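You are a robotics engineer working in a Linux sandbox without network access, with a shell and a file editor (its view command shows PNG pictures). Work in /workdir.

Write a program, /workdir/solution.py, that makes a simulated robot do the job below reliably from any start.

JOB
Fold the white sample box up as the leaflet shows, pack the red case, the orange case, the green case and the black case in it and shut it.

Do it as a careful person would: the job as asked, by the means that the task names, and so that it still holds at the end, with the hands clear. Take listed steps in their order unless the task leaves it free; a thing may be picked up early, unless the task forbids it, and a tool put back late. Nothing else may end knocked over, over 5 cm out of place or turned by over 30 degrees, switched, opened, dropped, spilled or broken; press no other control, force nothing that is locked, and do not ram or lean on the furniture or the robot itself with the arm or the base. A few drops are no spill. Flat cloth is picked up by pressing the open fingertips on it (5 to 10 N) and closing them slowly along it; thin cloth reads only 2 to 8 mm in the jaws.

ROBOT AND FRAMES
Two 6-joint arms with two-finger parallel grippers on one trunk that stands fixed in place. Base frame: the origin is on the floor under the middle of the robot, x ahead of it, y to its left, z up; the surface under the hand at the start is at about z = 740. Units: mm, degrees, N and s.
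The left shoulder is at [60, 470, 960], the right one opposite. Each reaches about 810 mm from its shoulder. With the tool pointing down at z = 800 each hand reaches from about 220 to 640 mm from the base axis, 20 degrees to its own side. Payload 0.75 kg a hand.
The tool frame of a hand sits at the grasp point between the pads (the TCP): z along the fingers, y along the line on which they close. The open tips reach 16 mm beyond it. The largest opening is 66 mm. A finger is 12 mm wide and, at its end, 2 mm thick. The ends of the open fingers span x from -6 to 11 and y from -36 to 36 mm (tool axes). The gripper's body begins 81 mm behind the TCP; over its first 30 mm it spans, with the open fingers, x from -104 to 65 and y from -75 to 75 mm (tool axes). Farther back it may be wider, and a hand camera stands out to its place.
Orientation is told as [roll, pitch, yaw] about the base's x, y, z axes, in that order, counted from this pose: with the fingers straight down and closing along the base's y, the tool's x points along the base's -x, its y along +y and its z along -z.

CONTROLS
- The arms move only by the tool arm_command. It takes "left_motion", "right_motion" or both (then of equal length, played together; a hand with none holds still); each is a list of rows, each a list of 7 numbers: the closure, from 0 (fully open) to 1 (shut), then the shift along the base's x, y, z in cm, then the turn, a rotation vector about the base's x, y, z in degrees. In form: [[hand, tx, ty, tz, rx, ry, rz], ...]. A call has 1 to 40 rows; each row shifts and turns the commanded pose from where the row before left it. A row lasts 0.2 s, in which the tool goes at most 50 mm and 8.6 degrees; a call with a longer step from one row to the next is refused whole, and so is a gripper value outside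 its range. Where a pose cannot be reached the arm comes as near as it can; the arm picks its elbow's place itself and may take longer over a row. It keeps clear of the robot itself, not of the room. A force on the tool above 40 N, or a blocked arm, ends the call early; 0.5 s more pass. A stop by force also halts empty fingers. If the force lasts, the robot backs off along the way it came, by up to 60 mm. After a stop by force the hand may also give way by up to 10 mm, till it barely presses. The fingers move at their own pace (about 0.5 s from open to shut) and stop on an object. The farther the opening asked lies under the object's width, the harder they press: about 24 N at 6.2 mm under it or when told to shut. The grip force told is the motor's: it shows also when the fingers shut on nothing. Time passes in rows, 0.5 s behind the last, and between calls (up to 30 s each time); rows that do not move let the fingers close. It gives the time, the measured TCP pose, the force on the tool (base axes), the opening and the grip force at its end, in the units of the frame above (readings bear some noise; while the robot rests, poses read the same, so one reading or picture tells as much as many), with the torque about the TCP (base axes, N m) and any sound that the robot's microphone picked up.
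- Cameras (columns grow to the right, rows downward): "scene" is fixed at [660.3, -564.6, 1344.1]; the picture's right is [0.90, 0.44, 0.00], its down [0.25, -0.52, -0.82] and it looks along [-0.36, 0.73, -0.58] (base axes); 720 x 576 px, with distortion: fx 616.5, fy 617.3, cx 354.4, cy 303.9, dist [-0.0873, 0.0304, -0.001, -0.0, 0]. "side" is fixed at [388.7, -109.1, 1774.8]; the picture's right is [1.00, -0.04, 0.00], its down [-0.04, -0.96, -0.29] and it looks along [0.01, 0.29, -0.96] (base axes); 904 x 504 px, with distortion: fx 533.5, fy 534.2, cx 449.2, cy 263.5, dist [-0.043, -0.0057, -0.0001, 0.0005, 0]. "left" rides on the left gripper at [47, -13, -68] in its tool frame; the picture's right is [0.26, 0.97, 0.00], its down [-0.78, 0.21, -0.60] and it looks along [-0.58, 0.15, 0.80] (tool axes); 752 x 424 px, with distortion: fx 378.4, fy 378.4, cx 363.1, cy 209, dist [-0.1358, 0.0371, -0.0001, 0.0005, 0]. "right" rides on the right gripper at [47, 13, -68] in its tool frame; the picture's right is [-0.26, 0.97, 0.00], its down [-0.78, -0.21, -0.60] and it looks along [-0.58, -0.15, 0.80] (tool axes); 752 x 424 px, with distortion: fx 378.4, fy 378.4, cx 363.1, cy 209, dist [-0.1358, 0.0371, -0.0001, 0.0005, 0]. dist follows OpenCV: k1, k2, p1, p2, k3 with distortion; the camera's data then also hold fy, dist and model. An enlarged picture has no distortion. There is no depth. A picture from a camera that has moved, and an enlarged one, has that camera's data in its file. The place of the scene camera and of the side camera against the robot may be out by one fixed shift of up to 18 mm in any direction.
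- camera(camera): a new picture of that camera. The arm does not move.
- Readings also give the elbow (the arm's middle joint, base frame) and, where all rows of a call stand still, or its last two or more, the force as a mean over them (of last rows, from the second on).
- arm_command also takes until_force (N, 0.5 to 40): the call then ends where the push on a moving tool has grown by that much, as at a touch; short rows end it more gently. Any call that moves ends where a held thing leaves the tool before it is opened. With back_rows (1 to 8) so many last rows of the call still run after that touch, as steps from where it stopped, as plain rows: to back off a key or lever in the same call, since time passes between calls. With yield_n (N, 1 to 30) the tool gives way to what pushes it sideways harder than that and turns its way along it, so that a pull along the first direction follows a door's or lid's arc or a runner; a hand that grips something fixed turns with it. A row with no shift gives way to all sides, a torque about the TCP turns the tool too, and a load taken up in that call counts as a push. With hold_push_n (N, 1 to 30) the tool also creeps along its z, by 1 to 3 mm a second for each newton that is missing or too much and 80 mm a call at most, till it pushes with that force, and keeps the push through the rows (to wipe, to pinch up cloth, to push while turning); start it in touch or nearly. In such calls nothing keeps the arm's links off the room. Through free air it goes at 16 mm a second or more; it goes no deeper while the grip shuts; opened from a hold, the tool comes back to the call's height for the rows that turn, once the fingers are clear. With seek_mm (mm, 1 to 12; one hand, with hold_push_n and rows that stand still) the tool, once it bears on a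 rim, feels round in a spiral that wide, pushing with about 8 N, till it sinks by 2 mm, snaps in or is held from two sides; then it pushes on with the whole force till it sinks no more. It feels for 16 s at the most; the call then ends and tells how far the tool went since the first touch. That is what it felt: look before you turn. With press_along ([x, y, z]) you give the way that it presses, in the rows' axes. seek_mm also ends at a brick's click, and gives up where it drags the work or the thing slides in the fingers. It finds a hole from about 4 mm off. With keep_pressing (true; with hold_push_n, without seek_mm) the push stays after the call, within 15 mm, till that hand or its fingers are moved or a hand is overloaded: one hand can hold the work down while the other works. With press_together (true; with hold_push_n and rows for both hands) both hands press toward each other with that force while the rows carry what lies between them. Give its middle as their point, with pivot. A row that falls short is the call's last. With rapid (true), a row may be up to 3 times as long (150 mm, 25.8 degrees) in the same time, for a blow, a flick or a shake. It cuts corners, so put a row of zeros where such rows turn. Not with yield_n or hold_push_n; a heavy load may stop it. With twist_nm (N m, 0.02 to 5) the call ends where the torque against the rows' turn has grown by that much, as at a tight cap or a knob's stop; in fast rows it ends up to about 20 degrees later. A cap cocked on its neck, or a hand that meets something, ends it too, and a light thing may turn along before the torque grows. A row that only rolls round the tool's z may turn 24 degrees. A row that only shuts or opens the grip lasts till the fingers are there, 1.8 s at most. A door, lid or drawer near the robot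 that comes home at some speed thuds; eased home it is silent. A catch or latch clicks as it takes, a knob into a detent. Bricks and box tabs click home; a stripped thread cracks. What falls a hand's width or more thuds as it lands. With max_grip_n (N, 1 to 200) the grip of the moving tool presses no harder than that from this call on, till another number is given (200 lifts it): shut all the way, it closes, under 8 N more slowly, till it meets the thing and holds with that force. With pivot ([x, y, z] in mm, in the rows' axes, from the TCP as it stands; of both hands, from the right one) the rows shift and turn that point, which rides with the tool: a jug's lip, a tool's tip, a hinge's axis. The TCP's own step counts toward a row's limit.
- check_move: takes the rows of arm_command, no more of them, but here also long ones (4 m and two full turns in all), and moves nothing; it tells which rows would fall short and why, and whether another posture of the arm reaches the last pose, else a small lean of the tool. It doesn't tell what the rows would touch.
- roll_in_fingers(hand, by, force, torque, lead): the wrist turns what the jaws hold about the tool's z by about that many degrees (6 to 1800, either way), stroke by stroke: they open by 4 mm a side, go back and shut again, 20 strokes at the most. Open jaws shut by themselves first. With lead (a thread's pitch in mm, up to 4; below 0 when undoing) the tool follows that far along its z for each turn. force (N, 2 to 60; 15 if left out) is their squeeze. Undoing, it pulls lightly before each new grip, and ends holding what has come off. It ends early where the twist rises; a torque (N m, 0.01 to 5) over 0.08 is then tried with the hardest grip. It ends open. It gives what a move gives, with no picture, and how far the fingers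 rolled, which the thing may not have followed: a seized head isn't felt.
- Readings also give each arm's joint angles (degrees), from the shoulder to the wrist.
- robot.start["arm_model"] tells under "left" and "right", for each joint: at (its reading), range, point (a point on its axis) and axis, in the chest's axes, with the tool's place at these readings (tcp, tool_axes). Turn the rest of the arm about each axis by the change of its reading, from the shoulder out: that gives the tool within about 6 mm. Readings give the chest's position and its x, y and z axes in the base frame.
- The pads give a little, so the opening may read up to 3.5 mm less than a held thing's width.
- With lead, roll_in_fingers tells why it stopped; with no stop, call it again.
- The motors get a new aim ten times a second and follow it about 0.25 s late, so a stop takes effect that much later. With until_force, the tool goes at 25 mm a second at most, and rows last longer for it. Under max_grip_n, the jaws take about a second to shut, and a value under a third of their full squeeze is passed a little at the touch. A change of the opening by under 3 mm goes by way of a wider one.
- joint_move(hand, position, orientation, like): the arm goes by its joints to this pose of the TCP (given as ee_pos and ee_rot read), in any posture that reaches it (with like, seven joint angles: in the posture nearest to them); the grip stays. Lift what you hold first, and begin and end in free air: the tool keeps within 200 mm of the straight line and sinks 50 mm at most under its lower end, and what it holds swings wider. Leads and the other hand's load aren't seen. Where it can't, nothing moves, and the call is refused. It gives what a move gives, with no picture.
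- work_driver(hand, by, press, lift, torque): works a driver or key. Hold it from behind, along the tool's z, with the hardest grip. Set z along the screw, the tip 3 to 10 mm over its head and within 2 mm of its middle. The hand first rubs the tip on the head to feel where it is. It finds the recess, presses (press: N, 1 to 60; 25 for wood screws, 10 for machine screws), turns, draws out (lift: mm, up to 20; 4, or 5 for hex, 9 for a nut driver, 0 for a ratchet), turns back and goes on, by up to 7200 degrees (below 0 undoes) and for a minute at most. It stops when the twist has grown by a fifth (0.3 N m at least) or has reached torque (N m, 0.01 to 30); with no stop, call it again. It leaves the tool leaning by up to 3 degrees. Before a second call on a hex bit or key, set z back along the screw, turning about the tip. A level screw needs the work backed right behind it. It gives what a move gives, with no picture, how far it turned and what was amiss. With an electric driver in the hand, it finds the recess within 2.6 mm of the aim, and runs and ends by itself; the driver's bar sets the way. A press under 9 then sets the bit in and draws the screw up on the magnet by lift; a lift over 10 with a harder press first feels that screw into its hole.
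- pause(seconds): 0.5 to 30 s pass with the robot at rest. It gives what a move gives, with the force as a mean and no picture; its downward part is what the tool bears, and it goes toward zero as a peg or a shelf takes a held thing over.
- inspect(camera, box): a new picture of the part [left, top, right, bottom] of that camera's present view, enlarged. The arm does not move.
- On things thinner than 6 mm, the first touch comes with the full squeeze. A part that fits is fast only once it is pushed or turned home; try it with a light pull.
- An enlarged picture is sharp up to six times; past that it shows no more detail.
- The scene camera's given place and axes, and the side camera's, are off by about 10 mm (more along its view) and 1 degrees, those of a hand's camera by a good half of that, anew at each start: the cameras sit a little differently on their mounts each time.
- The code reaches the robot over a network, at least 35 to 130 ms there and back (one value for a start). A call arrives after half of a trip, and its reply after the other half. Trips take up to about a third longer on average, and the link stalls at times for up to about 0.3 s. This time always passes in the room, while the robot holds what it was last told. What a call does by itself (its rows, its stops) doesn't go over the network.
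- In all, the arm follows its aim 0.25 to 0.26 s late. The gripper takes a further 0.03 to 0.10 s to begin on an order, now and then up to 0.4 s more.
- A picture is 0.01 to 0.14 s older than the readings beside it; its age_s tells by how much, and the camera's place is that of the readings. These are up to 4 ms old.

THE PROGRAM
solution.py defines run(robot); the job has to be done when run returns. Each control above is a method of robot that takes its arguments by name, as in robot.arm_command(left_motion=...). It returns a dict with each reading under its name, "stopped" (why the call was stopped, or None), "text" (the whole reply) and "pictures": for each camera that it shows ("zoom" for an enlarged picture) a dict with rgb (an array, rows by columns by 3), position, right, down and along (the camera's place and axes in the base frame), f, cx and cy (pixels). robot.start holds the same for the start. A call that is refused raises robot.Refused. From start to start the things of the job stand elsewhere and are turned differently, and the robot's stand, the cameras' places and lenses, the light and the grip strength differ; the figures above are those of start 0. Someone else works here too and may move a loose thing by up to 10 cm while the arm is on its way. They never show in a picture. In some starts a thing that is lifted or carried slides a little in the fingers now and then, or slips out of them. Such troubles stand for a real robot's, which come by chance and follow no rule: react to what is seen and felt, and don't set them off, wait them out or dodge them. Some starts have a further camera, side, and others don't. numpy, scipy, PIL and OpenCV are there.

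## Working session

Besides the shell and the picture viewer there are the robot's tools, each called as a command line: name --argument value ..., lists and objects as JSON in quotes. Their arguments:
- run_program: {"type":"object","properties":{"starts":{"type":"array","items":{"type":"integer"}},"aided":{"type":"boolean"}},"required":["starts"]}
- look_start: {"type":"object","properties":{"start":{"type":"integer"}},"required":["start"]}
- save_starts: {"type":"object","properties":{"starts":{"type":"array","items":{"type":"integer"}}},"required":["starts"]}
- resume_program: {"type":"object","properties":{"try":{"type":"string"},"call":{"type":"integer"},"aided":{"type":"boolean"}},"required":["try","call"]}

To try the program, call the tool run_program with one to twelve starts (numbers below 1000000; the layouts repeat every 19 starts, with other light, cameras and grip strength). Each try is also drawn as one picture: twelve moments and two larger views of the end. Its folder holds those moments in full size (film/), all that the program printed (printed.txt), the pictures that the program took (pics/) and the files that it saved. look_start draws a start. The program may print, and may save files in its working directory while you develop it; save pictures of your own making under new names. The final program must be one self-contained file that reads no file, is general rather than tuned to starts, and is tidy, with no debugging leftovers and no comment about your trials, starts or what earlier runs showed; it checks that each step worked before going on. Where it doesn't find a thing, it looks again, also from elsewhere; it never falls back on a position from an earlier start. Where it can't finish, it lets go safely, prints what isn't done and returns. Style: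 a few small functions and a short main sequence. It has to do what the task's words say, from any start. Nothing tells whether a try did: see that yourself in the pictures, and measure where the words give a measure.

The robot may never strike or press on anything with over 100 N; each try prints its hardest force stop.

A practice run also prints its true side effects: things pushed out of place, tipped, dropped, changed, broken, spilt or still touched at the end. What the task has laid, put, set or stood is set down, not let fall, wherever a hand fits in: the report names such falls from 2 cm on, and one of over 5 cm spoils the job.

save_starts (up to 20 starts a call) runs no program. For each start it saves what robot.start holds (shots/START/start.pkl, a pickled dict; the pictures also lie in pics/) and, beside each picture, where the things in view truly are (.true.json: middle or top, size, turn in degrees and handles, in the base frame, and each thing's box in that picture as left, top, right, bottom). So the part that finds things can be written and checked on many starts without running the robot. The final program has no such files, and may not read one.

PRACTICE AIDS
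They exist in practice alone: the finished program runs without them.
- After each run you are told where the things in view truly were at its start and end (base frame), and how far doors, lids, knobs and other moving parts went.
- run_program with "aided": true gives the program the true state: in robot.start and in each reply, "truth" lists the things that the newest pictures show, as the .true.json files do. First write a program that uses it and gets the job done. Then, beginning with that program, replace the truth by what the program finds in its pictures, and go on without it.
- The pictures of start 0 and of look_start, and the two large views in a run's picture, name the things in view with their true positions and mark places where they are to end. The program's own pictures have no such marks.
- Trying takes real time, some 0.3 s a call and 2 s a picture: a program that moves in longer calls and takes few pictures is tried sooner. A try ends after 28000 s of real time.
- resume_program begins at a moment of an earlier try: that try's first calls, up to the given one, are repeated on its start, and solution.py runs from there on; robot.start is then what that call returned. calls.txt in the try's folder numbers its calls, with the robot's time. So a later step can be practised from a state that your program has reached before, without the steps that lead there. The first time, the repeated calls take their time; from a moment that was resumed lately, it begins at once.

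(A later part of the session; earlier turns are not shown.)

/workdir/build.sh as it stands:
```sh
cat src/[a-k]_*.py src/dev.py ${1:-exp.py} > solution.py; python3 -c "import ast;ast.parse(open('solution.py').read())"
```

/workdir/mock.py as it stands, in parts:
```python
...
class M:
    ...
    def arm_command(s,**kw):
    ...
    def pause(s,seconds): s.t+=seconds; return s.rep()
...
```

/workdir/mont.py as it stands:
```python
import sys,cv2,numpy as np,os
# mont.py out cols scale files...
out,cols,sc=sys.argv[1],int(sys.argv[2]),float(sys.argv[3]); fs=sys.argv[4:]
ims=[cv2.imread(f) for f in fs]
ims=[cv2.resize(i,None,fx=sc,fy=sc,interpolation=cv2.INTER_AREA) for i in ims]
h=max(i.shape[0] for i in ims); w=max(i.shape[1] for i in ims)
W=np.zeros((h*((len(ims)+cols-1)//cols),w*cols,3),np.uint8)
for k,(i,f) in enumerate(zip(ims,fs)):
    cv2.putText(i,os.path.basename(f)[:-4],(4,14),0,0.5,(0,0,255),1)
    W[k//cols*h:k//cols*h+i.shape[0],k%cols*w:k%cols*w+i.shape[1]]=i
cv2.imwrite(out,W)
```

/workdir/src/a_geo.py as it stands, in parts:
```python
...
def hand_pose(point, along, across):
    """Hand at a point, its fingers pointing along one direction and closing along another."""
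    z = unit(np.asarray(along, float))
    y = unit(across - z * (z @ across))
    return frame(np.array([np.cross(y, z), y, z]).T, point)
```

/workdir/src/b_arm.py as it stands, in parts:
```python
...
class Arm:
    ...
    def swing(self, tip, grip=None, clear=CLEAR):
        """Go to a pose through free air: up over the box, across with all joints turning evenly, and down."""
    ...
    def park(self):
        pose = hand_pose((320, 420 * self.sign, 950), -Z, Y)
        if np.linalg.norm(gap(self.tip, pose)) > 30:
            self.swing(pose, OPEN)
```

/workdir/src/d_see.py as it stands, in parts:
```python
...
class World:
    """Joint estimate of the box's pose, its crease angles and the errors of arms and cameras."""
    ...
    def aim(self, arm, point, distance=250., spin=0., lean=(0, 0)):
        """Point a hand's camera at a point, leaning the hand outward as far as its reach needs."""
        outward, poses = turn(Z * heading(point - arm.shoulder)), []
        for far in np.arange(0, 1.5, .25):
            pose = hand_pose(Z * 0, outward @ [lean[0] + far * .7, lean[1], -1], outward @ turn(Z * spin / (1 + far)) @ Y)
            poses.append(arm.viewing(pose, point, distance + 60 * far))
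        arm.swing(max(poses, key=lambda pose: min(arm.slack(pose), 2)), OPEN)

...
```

```bash
cd /workdir && ls runs/066_start42/pics/*.png | tail -16 | tr '\n' ' '; P=runs/066_start42/pics; python3 mont.py v/m.png 2 0.8 $(ls $P/*.png | tail -16 | head -6)
cat > e1.py <<'E'


def job(robot):
    w=World(robot); L,R=w.arms.values()
    def both(tag,r): print(tag,'L',r['left_ee_pos'],r['left_ee_rot'],'R',r['right_ee_pos'],r['right_ee_rot'],r['stopped'])
    R.park(); L.swing(hand_pose((420,240,770),-Z,Y),10)
    r=robot.pause(seconds=1); both('before',r); print('aims',L.aim[:3,3],R.aim[:3,3])
    r=robot.arm_command(left_motion=[[.8,0,0,-1.5,0,0,0]]*8); both('stop',r); print(r['text'])
    r=robot.pause(seconds=2); both('pause',r)
    r=robot.arm_command(left_motion=[[.8,0,0,0,0,0,0]]*2); both('zero',r)
    r=robot.arm_command(left_motion=[[.8,0,0,2.5,0,0,0]]*2); both('up50',r)
    r=robot.arm_command(right_motion=[[0,0,0,-2.5,0,0,0]]*2); both('R-50',r)
    r=robot.arm_command(right_motion=[[0,0,0,2.5,0,0,0]]*2); both('R+50',r)
    r=robot.joint_move(hand='right',position=[320,-420,960],orientation=[0,0,0]); both('jm',r); print(r['text'][:200])
    r=robot.arm_command(right_motion=[[0,0,0,-2.5,0,0,0]]*2); both('R-50',r)
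    r=robot.arm_command(right_motion=[[0,0,0,2.5,0,0,0]]*2); both('R+50',r)
    r=robot.joint_move(hand='left',position=[420,240,800],orientation=[0,0,0]); both('jm',r)
    r=robot.arm_command(left_motion=[[.8,0,0,-.3,0,0,0]]*30,until_force=8); both('until',r)
    r=robot.pause(seconds=2); both('pause',r)
    r=robot.arm_command(left_motion=[[.8,0,0,2.5,0,0,0]]*2); both('up50',r)
E
sh build.sh e1.py
```

```text
runs/066_start42/pics/239_right.png runs/066_start42/pics/253_left.png runs/066_start42/pics/267_left.png runs/066_start42/pics/269_left.png runs/066_start42/pics/273_right.png runs/066_start42/pics/289_left.png runs/066_start42/pics/298_left.png runs/066_start42/pics/300_left.png runs/066_start42/pics/302_scene.png runs/066_start42/pics/303_side.png runs/066_start42/pics/305_left.png runs/066_start42/pics/307_left.png runs/066_start42/pics/309_left.png runs/066_start42/pics/312_right.png runs/066_start42/pics/314_right.png runs/066_start42/pics/316_right.png 
```

View /workdir/v/m.png

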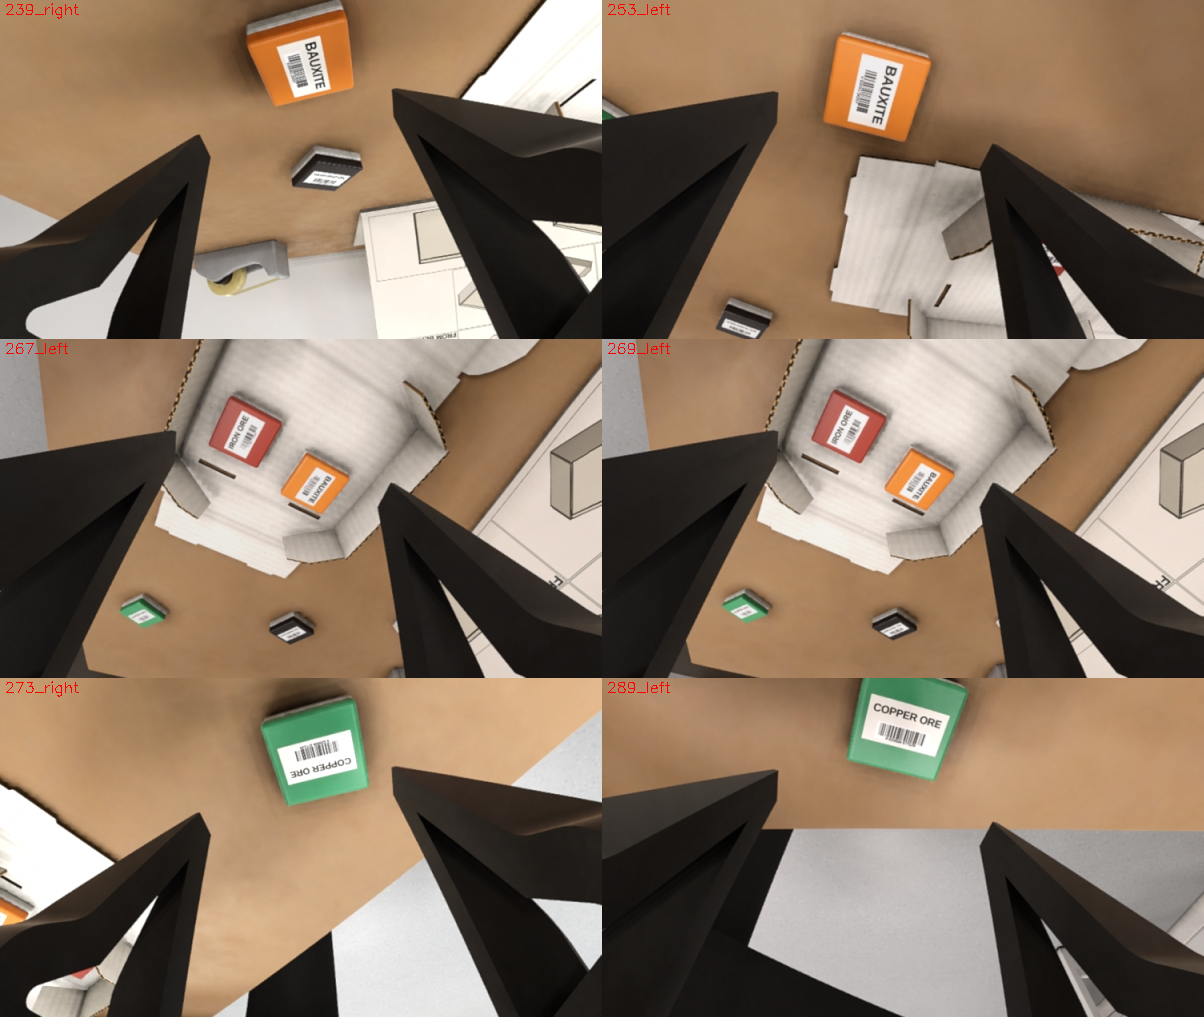

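run_program --starts '[10]' --aided true

```text
start 10: the program ran to its end; ended at 26 s after 16 calls; force stops 1, the hardest at 47 N; side effects: none; picture: runs/067_start10/film.png
truly, at the start (base frame, mm): white sample box middle [362.0, 224.0, 741.0], turned 41.0 degrees; case middle [480.0, -24.0, 748.0], turned -53.0 degrees; white sample box inside top [361.0, 225.0, 743.0], turned 41.0 degrees; case middle [525.0, -98.0, 748.0], turned -70.0 degrees; case middle [630.0, -169.0, 748.0], turned 17.0 degrees; case middle [606.0, 70.0, 748.0], turned 88.0 degrees; white sample box right side middle [444.0, 295.0, 741.0], turned to 0.0 degrees (shut 90.0, open 0.0); white sample box right front ear middle [505.0, 225.0, 741.0], turned to -0.0 degrees (shut 90.0, open 0.0); white sample box right back ear middle [385.0, 363.0, 741.0], turned to 0.0 degrees (shut 90.0, open 0.0); white sample box front wall middle [422.0, 155.0, 741.0], turned to -0.0 degrees (shut 90.0, open 0.0); white sample box wall top middle [438.0, 137.0, 741.0], turned to -0.0 degrees (shut 90.0, open 0.0); box leaflet middle [622.0, 428.0, 873.0], turned -49.0 degrees; white sample box back wall middle [303.0, 293.0, 741.0], turned to -0.0 degrees (shut 90.0, open 0.0); white sample box inner wall middle [454.0, 118.0, 741.0], turned to 0.0 degrees (shut 90.0, open 0.0); white sample box right lid wing middle [319.0, 424.0, 741.0], turned to 0.0 degrees (shut 90.0, open 0.0); white sample box left side middle [281.0, 153.0, 741.0], turned to 0.0 degrees (shut 90.0, open 0.0)
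truly, at the end (base frame, mm): white sample box middle [365.0, 220.0, 741.0], turned 41.0 degrees; case middle [480.0, -24.0, 748.0], turned -53.0 degrees; white sample box inside top [364.0, 222.0, 743.0], turned 41.0 degrees; case middle [525.0, -98.0, 748.0], turned -70.0 degrees; case middle [630.0, -169.0, 748.0], turned 17.0 degrees; case middle [606.0, 70.0, 748.0], turned 88.0 degrees; white sample box right side middle [447.0, 291.0, 742.0], turned to 0.2 degrees (shut 90.0, open 0.0); white sample box front wall middle [424.0, 152.0, 742.0], turned to 0.1 degrees (shut 90.0, open 0.0); white sample box right front ear middle [508.0, 220.0, 742.0], turned to 0.0 degrees (shut 90.0, open 0.0); white sample box wall top middle [441.0, 133.0, 742.0], turned to -0.0 degrees (shut 90.0, open 0.0); white sample box back wall middle [306.0, 289.0, 742.0], turned to 0.0 degrees (shut 90.0, open 0.0); white sample box right back ear middle [389.0, 359.0, 742.0], turned to 0.3 degrees (shut 90.0, open 0.0); white sample box inner wall middle [457.0, 114.0, 742.0], turned to -0.0 degrees (shut 90.0, open 0.0); white sample box left side middle [283.0, 150.0, 742.0], turned to 0.0 degrees (shut 90.0, open 0.0); white sample box left front ear middle [344.0, 80.0, 742.0], turned to 0.1 degrees (shut 90.0, open 0.0); white sample box left back ear middle [225.0, 219.0, 742.0], turned to 0.1 degrees (shut 90.0, open 0.0)
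truly, parts that move: white sample box right side turns from 90 (shut) to 0 (open) degrees: 0 at the start, 0 to 0.2 on the way, 0.2 at the end; white sample box right front ear turns from 90 (shut) to 0 (open) degrees: -0 at the start, -0 to -0 on the way, 0 at the end; white sample box right back ear turns from 90 (shut) to 0 (open) degrees: 0 at the start, 0 to 0.3 on the way, 0.3 at the end; white sample box front wall turns from 90 (shut) to 0 (open) degrees: -0 at the start, -0 to 0.1 on the way, 0.1 at the end; white sample box wall top turns from 90 (shut) to 0 (open) degrees: -0 at the start, -0 to -0 on the way, -0 at the end; white sample box back wall turns from 90 (shut) to 0 (open) degrees: -0 at the start, -0 to 0.1 on the way, 0 at the end; white sample box inner wall turns from 90 (shut) to 0 (open) degrees: 0 at the start, 0 to 0 on the way, -0 at the end; white sample box right lid wing turns from 90 (shut) to 0 (open) degrees: 0 at the start, 0 to 0 on the way, 0 at the end
are from after the stop); the commanded pose is now the measured one
clock: 7.7
left_ee_pos: [424.8, 235.1, 759.2]
left_ee_rot: [-0.6, -0.6, 0.0]
left_contact_force: [0.5, 0.1, -3.2]
left_torque: [-0.24, -0.25, 0.0]
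left_gripper_width: 15.6
left_gripper_force: 0.1
left_joint angles: [32.7, 34.8, 0.0, 100.6, 0.3, 43.8, 32.5]
left_elbow: [244.3, 350.5, 1173.7]
right_ee_pos: [321.2, -419.0, 960.9]
right_ee_rot: [0.3, 0.5, -0.1]
right_contact_force: [1.0, 0.3, 0.0]
right_torque: [-0.02, 0.19, 0.02]
right_gripper_width: 65.9
right_gripper_force: 0.1
right_joint angles: [10.7, -13.7, 0.0, 124.2, 0.4, 70.0, 10.7]
right_elbow: [47.1, -472.6, 1266.5]
left joints allow a turn about the tool's z of: [200.0, -140.0]
chest position: [-0.1, 0.0, 959.9]
chest axes: [[1.0, 0.0, 0.0001], [0.0, 1.0, 0.0001], [-0.0001, -0.0001, 1.0]]
stops so far: 1, the hardest at 47 N
stopped in row 5 (left hand): the force on the tool passed its limit at 47 N (the readings are from after the stop); the commanded pose is now the measured one
pause L [424.1, 236.0, 759.1] [-0.5, -0.3, 0.1] R [321.2, -419.0, 960.9] [0.3, 0.5, -0.1] None
zero L [424.9, 236.6, 759.2] [-0.3, -0.6, 0.0] R [321.2, -419.0, 960.9] [0.3, 0.5, -0.1] None
up50 L [420.1, 239.5, 794.7] [0.7, 1.0, 0.0] R [321.2, -419.0, 960.9] [0.3, 0.5, -0.1] None
R-50 L [420.2, 239.4, 795.5] [0.7, 1.0, 0.0] R [323.3, -418.9, 916.7] [0.4, -0.1, -0.2] None
R+50 L [420.4, 239.0, 795.9] [0.7, 0.9, 0.0] R [320.1, -419.1, 953.0] [0.1, 1.8, -0.2] None
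jm L [420.6, 238.8, 796.2] [0.7, 0.9, 0.0] R [319.9, -420.4, 953.8] [-0.3, 1.4, -0.2] None
clock: 15.7
left_ee_pos: [420.6, 238.8, 796.2]
left_ee_rot: [0.7, 0.9, 0.0]
left_contact_force: [4.0, -2.0, -8.5]
left_torque: [-0.15, -0.13, 0.02]
left_gripper_width: 13.4
left_gripper_force: 0.0
lef
R-50 L [420.8, 238.9, 796.6] [0.7, 0.8, 0.0] R [320.0, -419.8, 911.5] [0.0, -0.2, -0.2] None
R+50 L [420.9, 238.8, 796.9] [0.6, 0.8, 0.0] R [315.5, -420.9, 949.0] [-0.4, 1.7, -0.2] None
jm L [417.5, 240.7, 792.6] [0.5, 0.9, -0.1] R [315.5, -420.8, 949.8] [-0.4, 1.7, -0.2] None
until L [419.0, 240.5, 758.8] [-0.1, 0.3, 0.0] R [316.3, -420.8, 950.8] [-0.3, 1.4, -0.3] stopped in row 16 (left hand): the force on the tool changed by as much as was asked; the commanded pose now lies on the row's line, as far along as the tool got
pause L [419.0, 240.5, 758.9] [-0.1, 0.3, 0.0] R [316.2, -420.9, 950.6] [-0.3, 1.4, -0.3] None
up50 L [414.2, 244.0, 794.9] [0.8, 1.6, 0.0] R [316.2, -420.9, 950.5] [-0.3, 1.4, -0.3] None
```

```bash
cd /workdir && head -4 runs/067_start10/printed.txt | cut -c1-300; grep -h "!!" runs/066_start*/log.txt | sed 's/.*!! //; s/row [0-9]*/row N/; s/at [0-9]* N/at X N/' | sort | uniq -c | sort -rn | cut -c1-300; python3 mont.py v/m.png 2 1 runs/066_start42/pics/298_left.png runs/066_start42/pics/302_scene.png
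```

```text
before L [422.1, 238.1, 783.5] [0.2, 0.6, 0.0] R [321.3, -419.0, 961.0] [0.3, 0.5, -0.1] None
aims [423.2 237.6 788.8] [ 323.4 -418.7  973.1]
stop L [424.8, 235.1, 759.2] [-0.6, -0.6, 0.0] R [321.2, -419.0, 960.9] [0.3, 0.5, -0.1] stopped in row 5 (left hand): the force on the tool passed its limit at 47 N (the readings are from after the stop); the commanded pose is now the measured one
clock: 7.7
     26 stopped in row N (left hand): the held thing left the tool; the commanded pose is now the measured one
     22 stopped in row N (right hand): the force on the tool passed its limit at X N (the readings are from after the stop); the commanded pose is now the measured one
     20 stopped in row N (left hand): the force on the tool passed its limit at X N (the readings are from after the stop); the commanded pose is now the measured one
      1 stopped in row N (left hand): the arm was blocked (hand on something outside); the commanded pose is now the measured one
```

View /workdir/v/m.png

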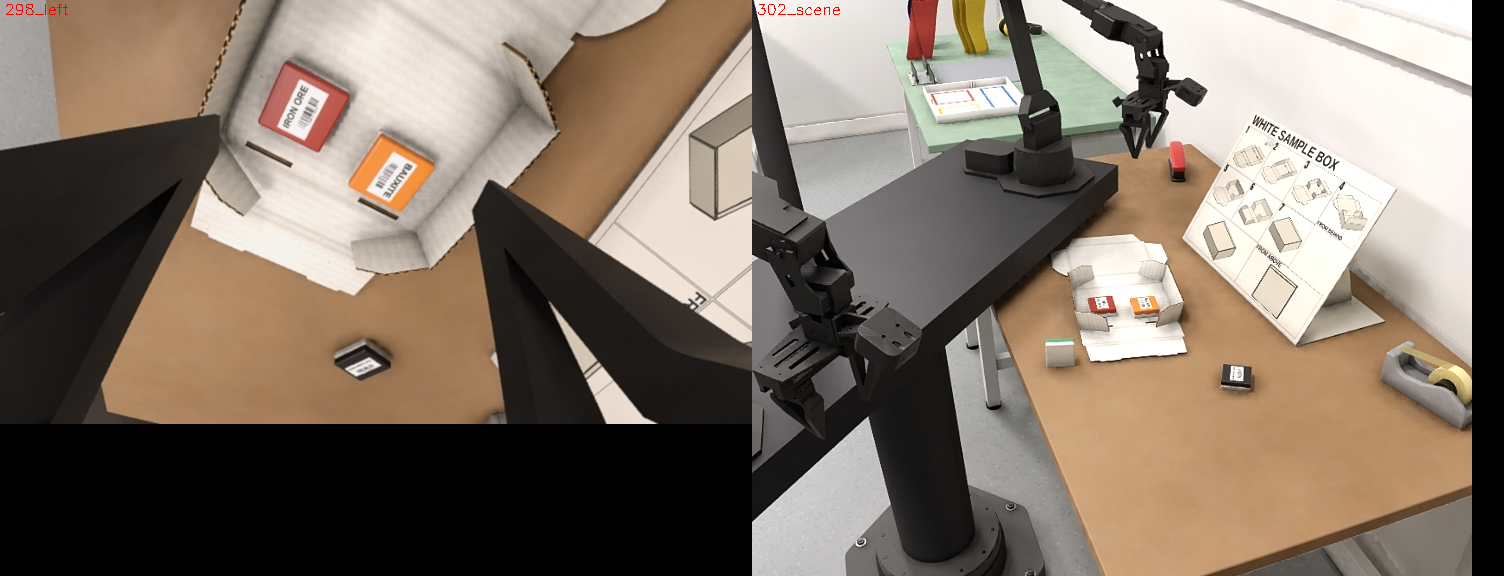

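```bash
cd /workdir && cat > e1.py <<'E'


def job(robot):
    w=World(robot); L,R=w.arms.values()
    def both(tag,r): print(tag,'R',r['right_ee_pos'],r['right_ee_rot'],r['clock'],(r['stopped'] or '')[:30])
    def mv(x,z): return robot.arm_command(right_motion=[[0,x/20,0,z/20,0,0,0]]*2)
    def test(tag): mv(-40,-50); both(tag+' up',mv(40,50)); mv(40,50); both(tag+' dn',mv(-40,-50))
    def jm(): return robot.joint_move(hand='right',position=[420,-320,900],orientation=[0,0,0],like=robot.last['right_joint angles'])
    def stop():
        r=robot.arm_command(left_motion=[[.8,0,0,-1.2,0,0,0]]*10); both('stop',r); robot.arm_command(left_motion=[[.8,0,0,1.5,0,0,0]]*2)
    R.park(); L.swing(hand_pose((420,240,770),-Z,Y),10); R.swing(hand_pose((420,-320,884),-Z,Y)); print('aim',R.aim[:3,3]); test('start')
    both('jm',jm()); test('jm1')
    mv(0,-30); both('jm',jm()); test('jm2')
    mv(0,30); both('jm',jm()); test('jm3')
    stop(); test('stop dn')
    jm(); mv(-40,-50); both('pre',mv(40,50)); stop(); test('stop up')
    both('jm',jm()); test('jm4')
E
sh build.sh e1.py
```

```text
(no output)
```

run_program --starts '[10]' --aided true

```text
start 10: the program ran to its end; ended at 49 s after 44 calls; force stops 2, the hardest at 60 N; side effects: none; picture: runs/068_start10/film.png
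truly, at the start (base frame, mm): white sample box middle [362.0, 224.0, 741.0], turned 41.0 degrees; case middle [480.0, -24.0, 748.0], turned -53.0 degrees; white sample box inside top [361.0, 225.0, 743.0], turned 41.0 degrees; case middle [525.0, -98.0, 748.0], turned -70.0 degrees; case middle [630.0, -169.0, 748.0], turned 17.0 degrees; case middle [606.0, 70.0, 748.0], turned 88.0 degrees; white sample box right side middle [444.0, 295.0, 741.0], turned to 0.0 degrees (shut 90.0, open 0.0); white sample box right front ear middle [505.0, 225.0, 741.0], turned to -0.0 degrees (shut 90.0, open 0.0); white sample box right back ear middle [385.0, 363.0, 741.0], turned to 0.0 degrees (shut 90.0, open 0.0); white sample box front wall middle [422.0, 155.0, 741.0], turned to -0.0 degrees (shut 90.0, open 0.0); white sample box wall top middle [438.0, 137.0, 741.0], turned to -0.0 degrees (shut 90.0, open 0.0); box leaflet middle [622.0, 428.0, 873.0], turned -49.0 degrees; white sample box back wall middle [303.0, 293.0, 741.0], turned to -0.0 degrees (shut 90.0, open 0.0); white sample box inner wall middle [454.0, 118.0, 741.0], turned to 0.0 degrees (shut 90.0, open 0.0); white sample box right lid wing middle [319.0, 424.0, 741.0], turned to 0.0 degrees (shut 90.0, open 0.0); white sample box left side middle [281.0, 153.0, 741.0], turned to 0.0 degrees (shut 90.0, open 0.0)
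truly, at the end (base frame, mm): white sample box middle [369.0, 219.0, 741.0], turned 41.0 degrees; case middle [480.0, -24.0, 748.0], turned -53.0 degrees; white sample box inside top [368.0, 220.0, 743.0], turned 41.0 degrees; case middle [525.0, -98.0, 748.0], turned -70.0 degrees; case middle [630.0, -169.0, 748.0], turned 17.0 degrees; case middle [606.0, 70.0, 748.0], turned 88.0 degrees; white sample box right side middle [450.0, 290.0, 742.0], turned to 0.5 degrees (shut 90.0, open 0.0); white sample box front wall middle [428.0, 150.0, 742.0], turned to 0.2 degrees (shut 90.0, open 0.0); white sample box right front ear middle [511.0, 220.0, 742.0], turned to 0.0 degrees (shut 90.0, open 0.0); white sample box wall top middle [444.0, 132.0, 742.0], turned to -0.0 degrees (shut 90.0, open 0.0); white sample box inner wall middle [460.0, 113.0, 742.0], turned to -0.0 degrees (shut 90.0, open 0.0); white sample box right back ear middle [391.0, 358.0, 742.0], turned to 0.7 degrees (shut 90.0, open 0.0); white sample box back wall middle [309.0, 288.0, 741.0], turned to 0.0 degrees (shut 90.0, open 0.0); white sample box left side middle [287.0, 148.0, 742.0], turned to 0.1 degrees (shut 90.0, open 0.0); white sample box left front ear middle [348.0, 78.0, 742.0], turned to 0.0 degrees (shut 90.0, open 0.0); white sample box left back ear middle [228.0, 216.0, 742.0], turned to 0.7 degrees (shut 90.0, open 0.0)
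truly, parts that move: white sample box right side turns from 90 (shut) to 0 (open) degrees: 0 at the start, 0 to 0.5 on the way, 0.5 at the end; white sample box right front ear turns from 90 (shut) to 0 (open) degrees: -0 at the start, -0 to -0 on the way, 0 at the end; white sample box right back ear turns from 90 (shut) to 0 (open) degrees: 0 at the start, 0 to 0.7 on the way, 0.7 at the end; white sample box front wall turns from 90 (shut) to 0 (open) degrees: -0 at the start, -0 to 0.2 on the way, 0.2 at the end; white sample box wall top turns from 90 (shut) to 0 (open) degrees: -0 at the start, -0 to -0 on the way, -0 at the end; white sample box back wall turns from 90 (shut) to 0 (open) degrees: -0 at the start, -0 to 0.2 on the way, 0 at the end; white sample box inner wall turns from 90 (shut) to 0 (open) degrees: 0 at the start, 0 to 0 on the way, -0 at the end; white sample box right lid wing turns from 90 (shut) to 0 (open) degrees: 0 at the start, 0 to 0 on the way, 0 at the end
aim [ 429.3 -313.7  911.8]
start up R [422.4, -315.5, 897.6] [0.8, -0.3, -0.3] 8.2 
start dn R [426.7, -314.5, 891.5] [0.3, 0.9, -0.2] 10.2 
jm R [418.6, -320.2, 886.1] [-0.7, 1.7, 0.0] 11.1 
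jm1 up R [411.7, -323.0, 884.0] [-1.0, 2.2, -0.1] 13.1 
jm1 dn R [418.6, -323.3, 885.2] [-1.0, 2.2, -0.1] 15.2 
jm R [415.0, -323.2, 881.2] [-1.1, 2.4, -0.1] 17.1 
jm2 up R [412.9, -321.7, 886.7] [-0.8, 1.7, -0.1] 19.1 
jm2 dn R [417.2, -321.1, 887.5] [-1.0, 2.2, -0.1] 21.1 
jm R [419.3, -319.6, 900.7] [-0.2, 0.3, -0.1] 23.1 
jm3 up R [415.7, -321.5, 894.3] [-0.3, 0.6, -0.1] 25.1 
jm3 dn R [418.1, -321.0, 886.1] [-1.0, 2.2, -0.1] 27.1 
stop R [417.1, -321.2, 885.7] [-1.1, 2.1, -0.1] 28.8 stopped in row 6 (left hand): 
stop dn up R [414.6, -320.7, 882.3] [-1.0, 2.3, 0.0] 31.8 
stop dn dn R [418.4, -323.1, 879.4] [-1.4, 3.4, 0.0] 33.9 
pre R [413.4, -321.3, 885.7] [-1.0, 1.8, 0.0] 36.7 
stop R [415.4, -321.4, 887.7] [-1.0, 1.6, -0.1] 38.6 stopped in row 7 (left hand): 
stop up up R [410.8, -322.6, 882.7] [-1.1, 2.1, 0.0] 42.3 
stop up dn R [416.8, -322.1, 879.4] [-1.3, 2.8, 0.0] 44.3 
jm R [416.8, -321.5, 883.8] [-1.1, 2.0, 0.1] 45.2 
jm4 up R [411.0, -320.6, 885.9] [-1.0, 1.8, 0.0] 47.2 
jm4 dn R [418.4, -323.2, 886.9] [-1.1, 2.1, 0.0] 49.2
```

```bash
cd /workdir && cat runs/068_start10/printed.txt | cut -c1-120; tail -2 runs/068_start10/log.txt | cut -c1-300
```

```text
aim [ 429.3 -313.7  911.8]
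start up R [422.4, -315.5, 897.6] [0.8, -0.3, -0.3] 8.2 
start dn R [426.7, -314.5, 891.5] [0.3, 0.9, -0.2] 10.2 
jm R [418.6, -320.2, 886.1] [-0.7, 1.7, 0.0] 11.1 
jm1 up R [411.7, -323.0, 884.0] [-1.0, 2.2, -0.1] 13.1 
jm1 dn R [418.6, -323.3, 885.2] [-1.0, 2.2, -0.1] 15.2 
jm R [415.0, -323.2, 881.2] [-1.1, 2.4, -0.1] 17.1 
jm2 up R [412.9, -321.7, 886.7] [-0.8, 1.7, -0.1] 19.1 
jm2 dn R [417.2, -321.1, 887.5] [-1.0, 2.2, -0.1] 21.1 
jm R [419.3, -319.6, 900.7] [-0.2, 0.3, -0.1] 23.1 
jm3 up R [415.7, -321.5, 894.3] [-0.3, 0.6, -0.1] 25.1 
jm3 dn R [418.1, -321.0, 886.1] [-1.0, 2.2, -0.1] 27.1 
stop R [417.1, -321.2, 885.7] [-1.1, 2.1, -0.1] 28.8 stopped in row 6 (left hand): 
stop dn up R [414.6, -320.7, 882.3] [-1.0, 2.3, 0.0] 31.8 
stop dn dn R [418.4, -323.1, 879.4] [-1.4, 3.4, 0.0] 33.9 
pre R [413.4, -321.3, 885.7] [-1.0, 1.8, 0.0] 36.7 
stop R [415.4, -321.4, 887.7] [-1.0, 1.6, -0.1] 38.6 stopped in row 7 (left hand): 
stop up up R [410.8, -322.6, 882.7] [-1.1, 2.1, 0.0] 42.3 
stop up dn R [416.8, -322.1, 879.4] [-1.3, 2.8, 0.0] 44.3 
jm R [416.8, -321.5, 883.8] [-1.1, 2.0, 0.1] 45.2 
jm4 up R [411.0, -320.6, 885.9] [-1.0, 1.8, 0.0] 47.2 
jm4 dn R [418.4, -323.2, 886.9] [-1.1, 2.1, 0.0] 49.2 
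[34 39s]    !! stopped in row 7 (left hand): the force on the tool passed its limit at 60 N (the readings are from after the stop); the commanded pose is now the measured one
[44 49s] END
```

```bash
cd /workdir && awk '/fold flap/{c++} c>=3 && c<=10' runs/066_start44/log.txt | grep -v "look" | cut -c1-120; grep -h "fold rim" runs/066_start*/log.txt | awk '{printf "%s ",$5}'; echo; for s in runs/066_start*; do echo $s $(grep -h "\] fold " $s/log.txt | awk '{if($4!=p) printf "| %s ",$4; p=$4; printf "%s ",$5}'); done
```

```text
[529 926s] fold flap 18 1
[533 934s]   land [  1.1 -25.2   1. ] in 26.7 [ 3.  0. 20.]
[535 936s]   held inside 23.7 w 58.3 sq 7
[536 940s]   part 40 [  0.8 -22.1   2.2] w 54.5/55.0 sq 4
[537 942s]   part 60 [  0.5 -20.9   2.5] w 48.4/50.9 sq 0
[538 946s]   part 94 [ -0.1 -19.8   3.2] w 37.9/40.8 sq 0
[541 949s] fold flap 19 1
[545 956s]   land [ -1.2 -25.5   1.2] in 27.0 [-2.  1. 21.]
[547 958s]   held inside 23.5 w 57.9 sq 6
[548 961s]   part 41 [ -0.7 -21.5   2.3] w 54.6/54.4 sq 2
[549 964s]   part 62 [ -0.7 -19.8   2.3] w 47.4/50.2 sq 0
[550 968s]   part 95 [ -1.4 -18.9   3.5] w 36.7/40.0 sq 0
[553 972s] fold flap 20 1
[557 978s]   land [ -0.8 -27.8   1.4] in 27.1 [ 0.  2. 20.]
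[559 980s]   held inside 25.9 w 60.2 sq 14
[560 983s]   part 43 [ -0.9 -23.5   2.1] w 55.8/56.3 sq 5
[561 985s]   part 65 [ -1.  -22.2   2.4] w 48.6/51.3 sq 0
[562 989s]   part 101 [ -1.7 -21.3   3.4] w 40.0/39.1 sq 0
[565 993s] fold flap 19 1
[569 1000s]   land [  1.  -25.4   1.7] in 27.0 [ 5. -1. 20.]
[572 1003s]   held inside 23.2 w 57.6 sq 9
[573 1006s]   part 41 [  1.  -20.9   2. ] w 53.9/54.2 sq 4
[574 1008s]   part 61 [  0.6 -20.3   2.6] w 47.8/50.0 sq 0
[575 1012s]   part 95 [ -1.3 -19.    3.2] w 37.2/40.0 sq 0
[578 1016s] bring [ 11.  -28.5   0.    0.    0.   13.7]
[586 1028s] fold flap 20 1
[590 1036s]   land [  0.2 -27.7   1.8] in 27.1 [ 6. -4. 20.]
[592 1039s]   held inside 25.0 w 59.3 sq 9
[593 1042s]   part 43 [  0.1 -22.6   2. ] w 55.4/55.5 sq 6
[594 1044s]   part 64 [ -0.  -20.8   2.1] w 49.4/50.8 sq 0
[595 1048s]   part 99 [ -0.6 -18.2   2.9] w 36.4/39.1 sq 0
[598 1052s] fold flap 20 1
[601 1058s]   land [  1.3 -27.    1.8] in 27.2 [ 4. -1. 20.]
[603 1060s]   held inside 25.4 w 59.6 sq 9
[604 1063s]   part 43 [  1.3 -22.7   1.9] w 55.6/55.7 sq 6
[605 1065s]   part 65 [  1.2 -20.4   2.2] w 49.6/50.8 sq 2
[606 1068s]   part 101 [  0.7 -18.4   3.1] w 36.1/38.8 sq 0
[609 1072s] fold flap 26 1
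[612 1077s]   land [  0.4 -28.9   1.8] in 28.3 [ 3. -2. 22.]
[614 1080s]   held inside 26.3 w 59.3 sq 10
[615 1082s]   part 50 [  0.2 -26.    1.9] w 54.8/54.4 sq 7
[616 1085s]   part 72 [  0.4 -21.1   2.3] w 47.9/48.4 sq 3
[617 1089s]   part 142 [ -0.3 -13.8   2.8] w 11.4/16.5 sq 0
[620 1094s] fold flap 32 1
[623 1100s]   land [  1.9 -30.8   1.8] in 30.0 [ 4. -2. 20.]
[625 1102s]   held inside 27.1 w 58.5 sq 6
[626 1109s]   part 144 [ -0.6 -16.4   3. ] w 12.6/16.3 sq 0
0 10 0 0 -1 -1 0 0 11 11 8 8 0 1 0 0 9 12 8 
runs/066_start10 | side+ 0 13 36 | side- 0 23 48 | rim 0 10
runs/066_start13 | side+ 0 21 40 | side- 0 11 20 21 22 27 30 34 54 | rim 0
runs/066_start2 | side+ 0 10 20 32 37 | side- 0 22 35 | rim 0 -1 -1 0
runs/066_start26 | side+ 0 22 41 | side- 0 22 41 | rim 0 11 11 8 8
runs/066_start30 | side+ 0 15 36 | side- 0 28 31 56 | rim 0
runs/066_start33 | side- 0 5 29 46 | side+ 0 7 28 56 59 | rim 1
runs/066_start37 | side+ 0 23 29 33 55 | side- 0 21 29 51 73 | rim 0
runs/066_start4 | side+ 0 23 43 | side- 0 6 24 39 | rim 0 9 12 8
runs/066_start40 | side+ 0 13 32 55 | side- 0 10 22 28 54 | wing+ 0 -0 -2 -2 7 31 77 | wing- 0 32 76 | flap 0 31 36 78
runs/066_start42 | side+ 0 16 27 33 | side- 0 23 31 51
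runs/066_start44 | side+ 0 22 39 | side- 0 0 -0 0 6 24 26 26 29 33 | wing+ 0 31 81 | wing- 0 8 15 24 26 31 58 | flap 0 8 18 19 20 19 20 20 26 32 71
runs/066_start56 | side+ 0 1 17 35 59 | side- -0 18 26 27 49 | wing+ 0 27 70 | wing- 0 11 24 37 73 | flap 0 1 25 78
```

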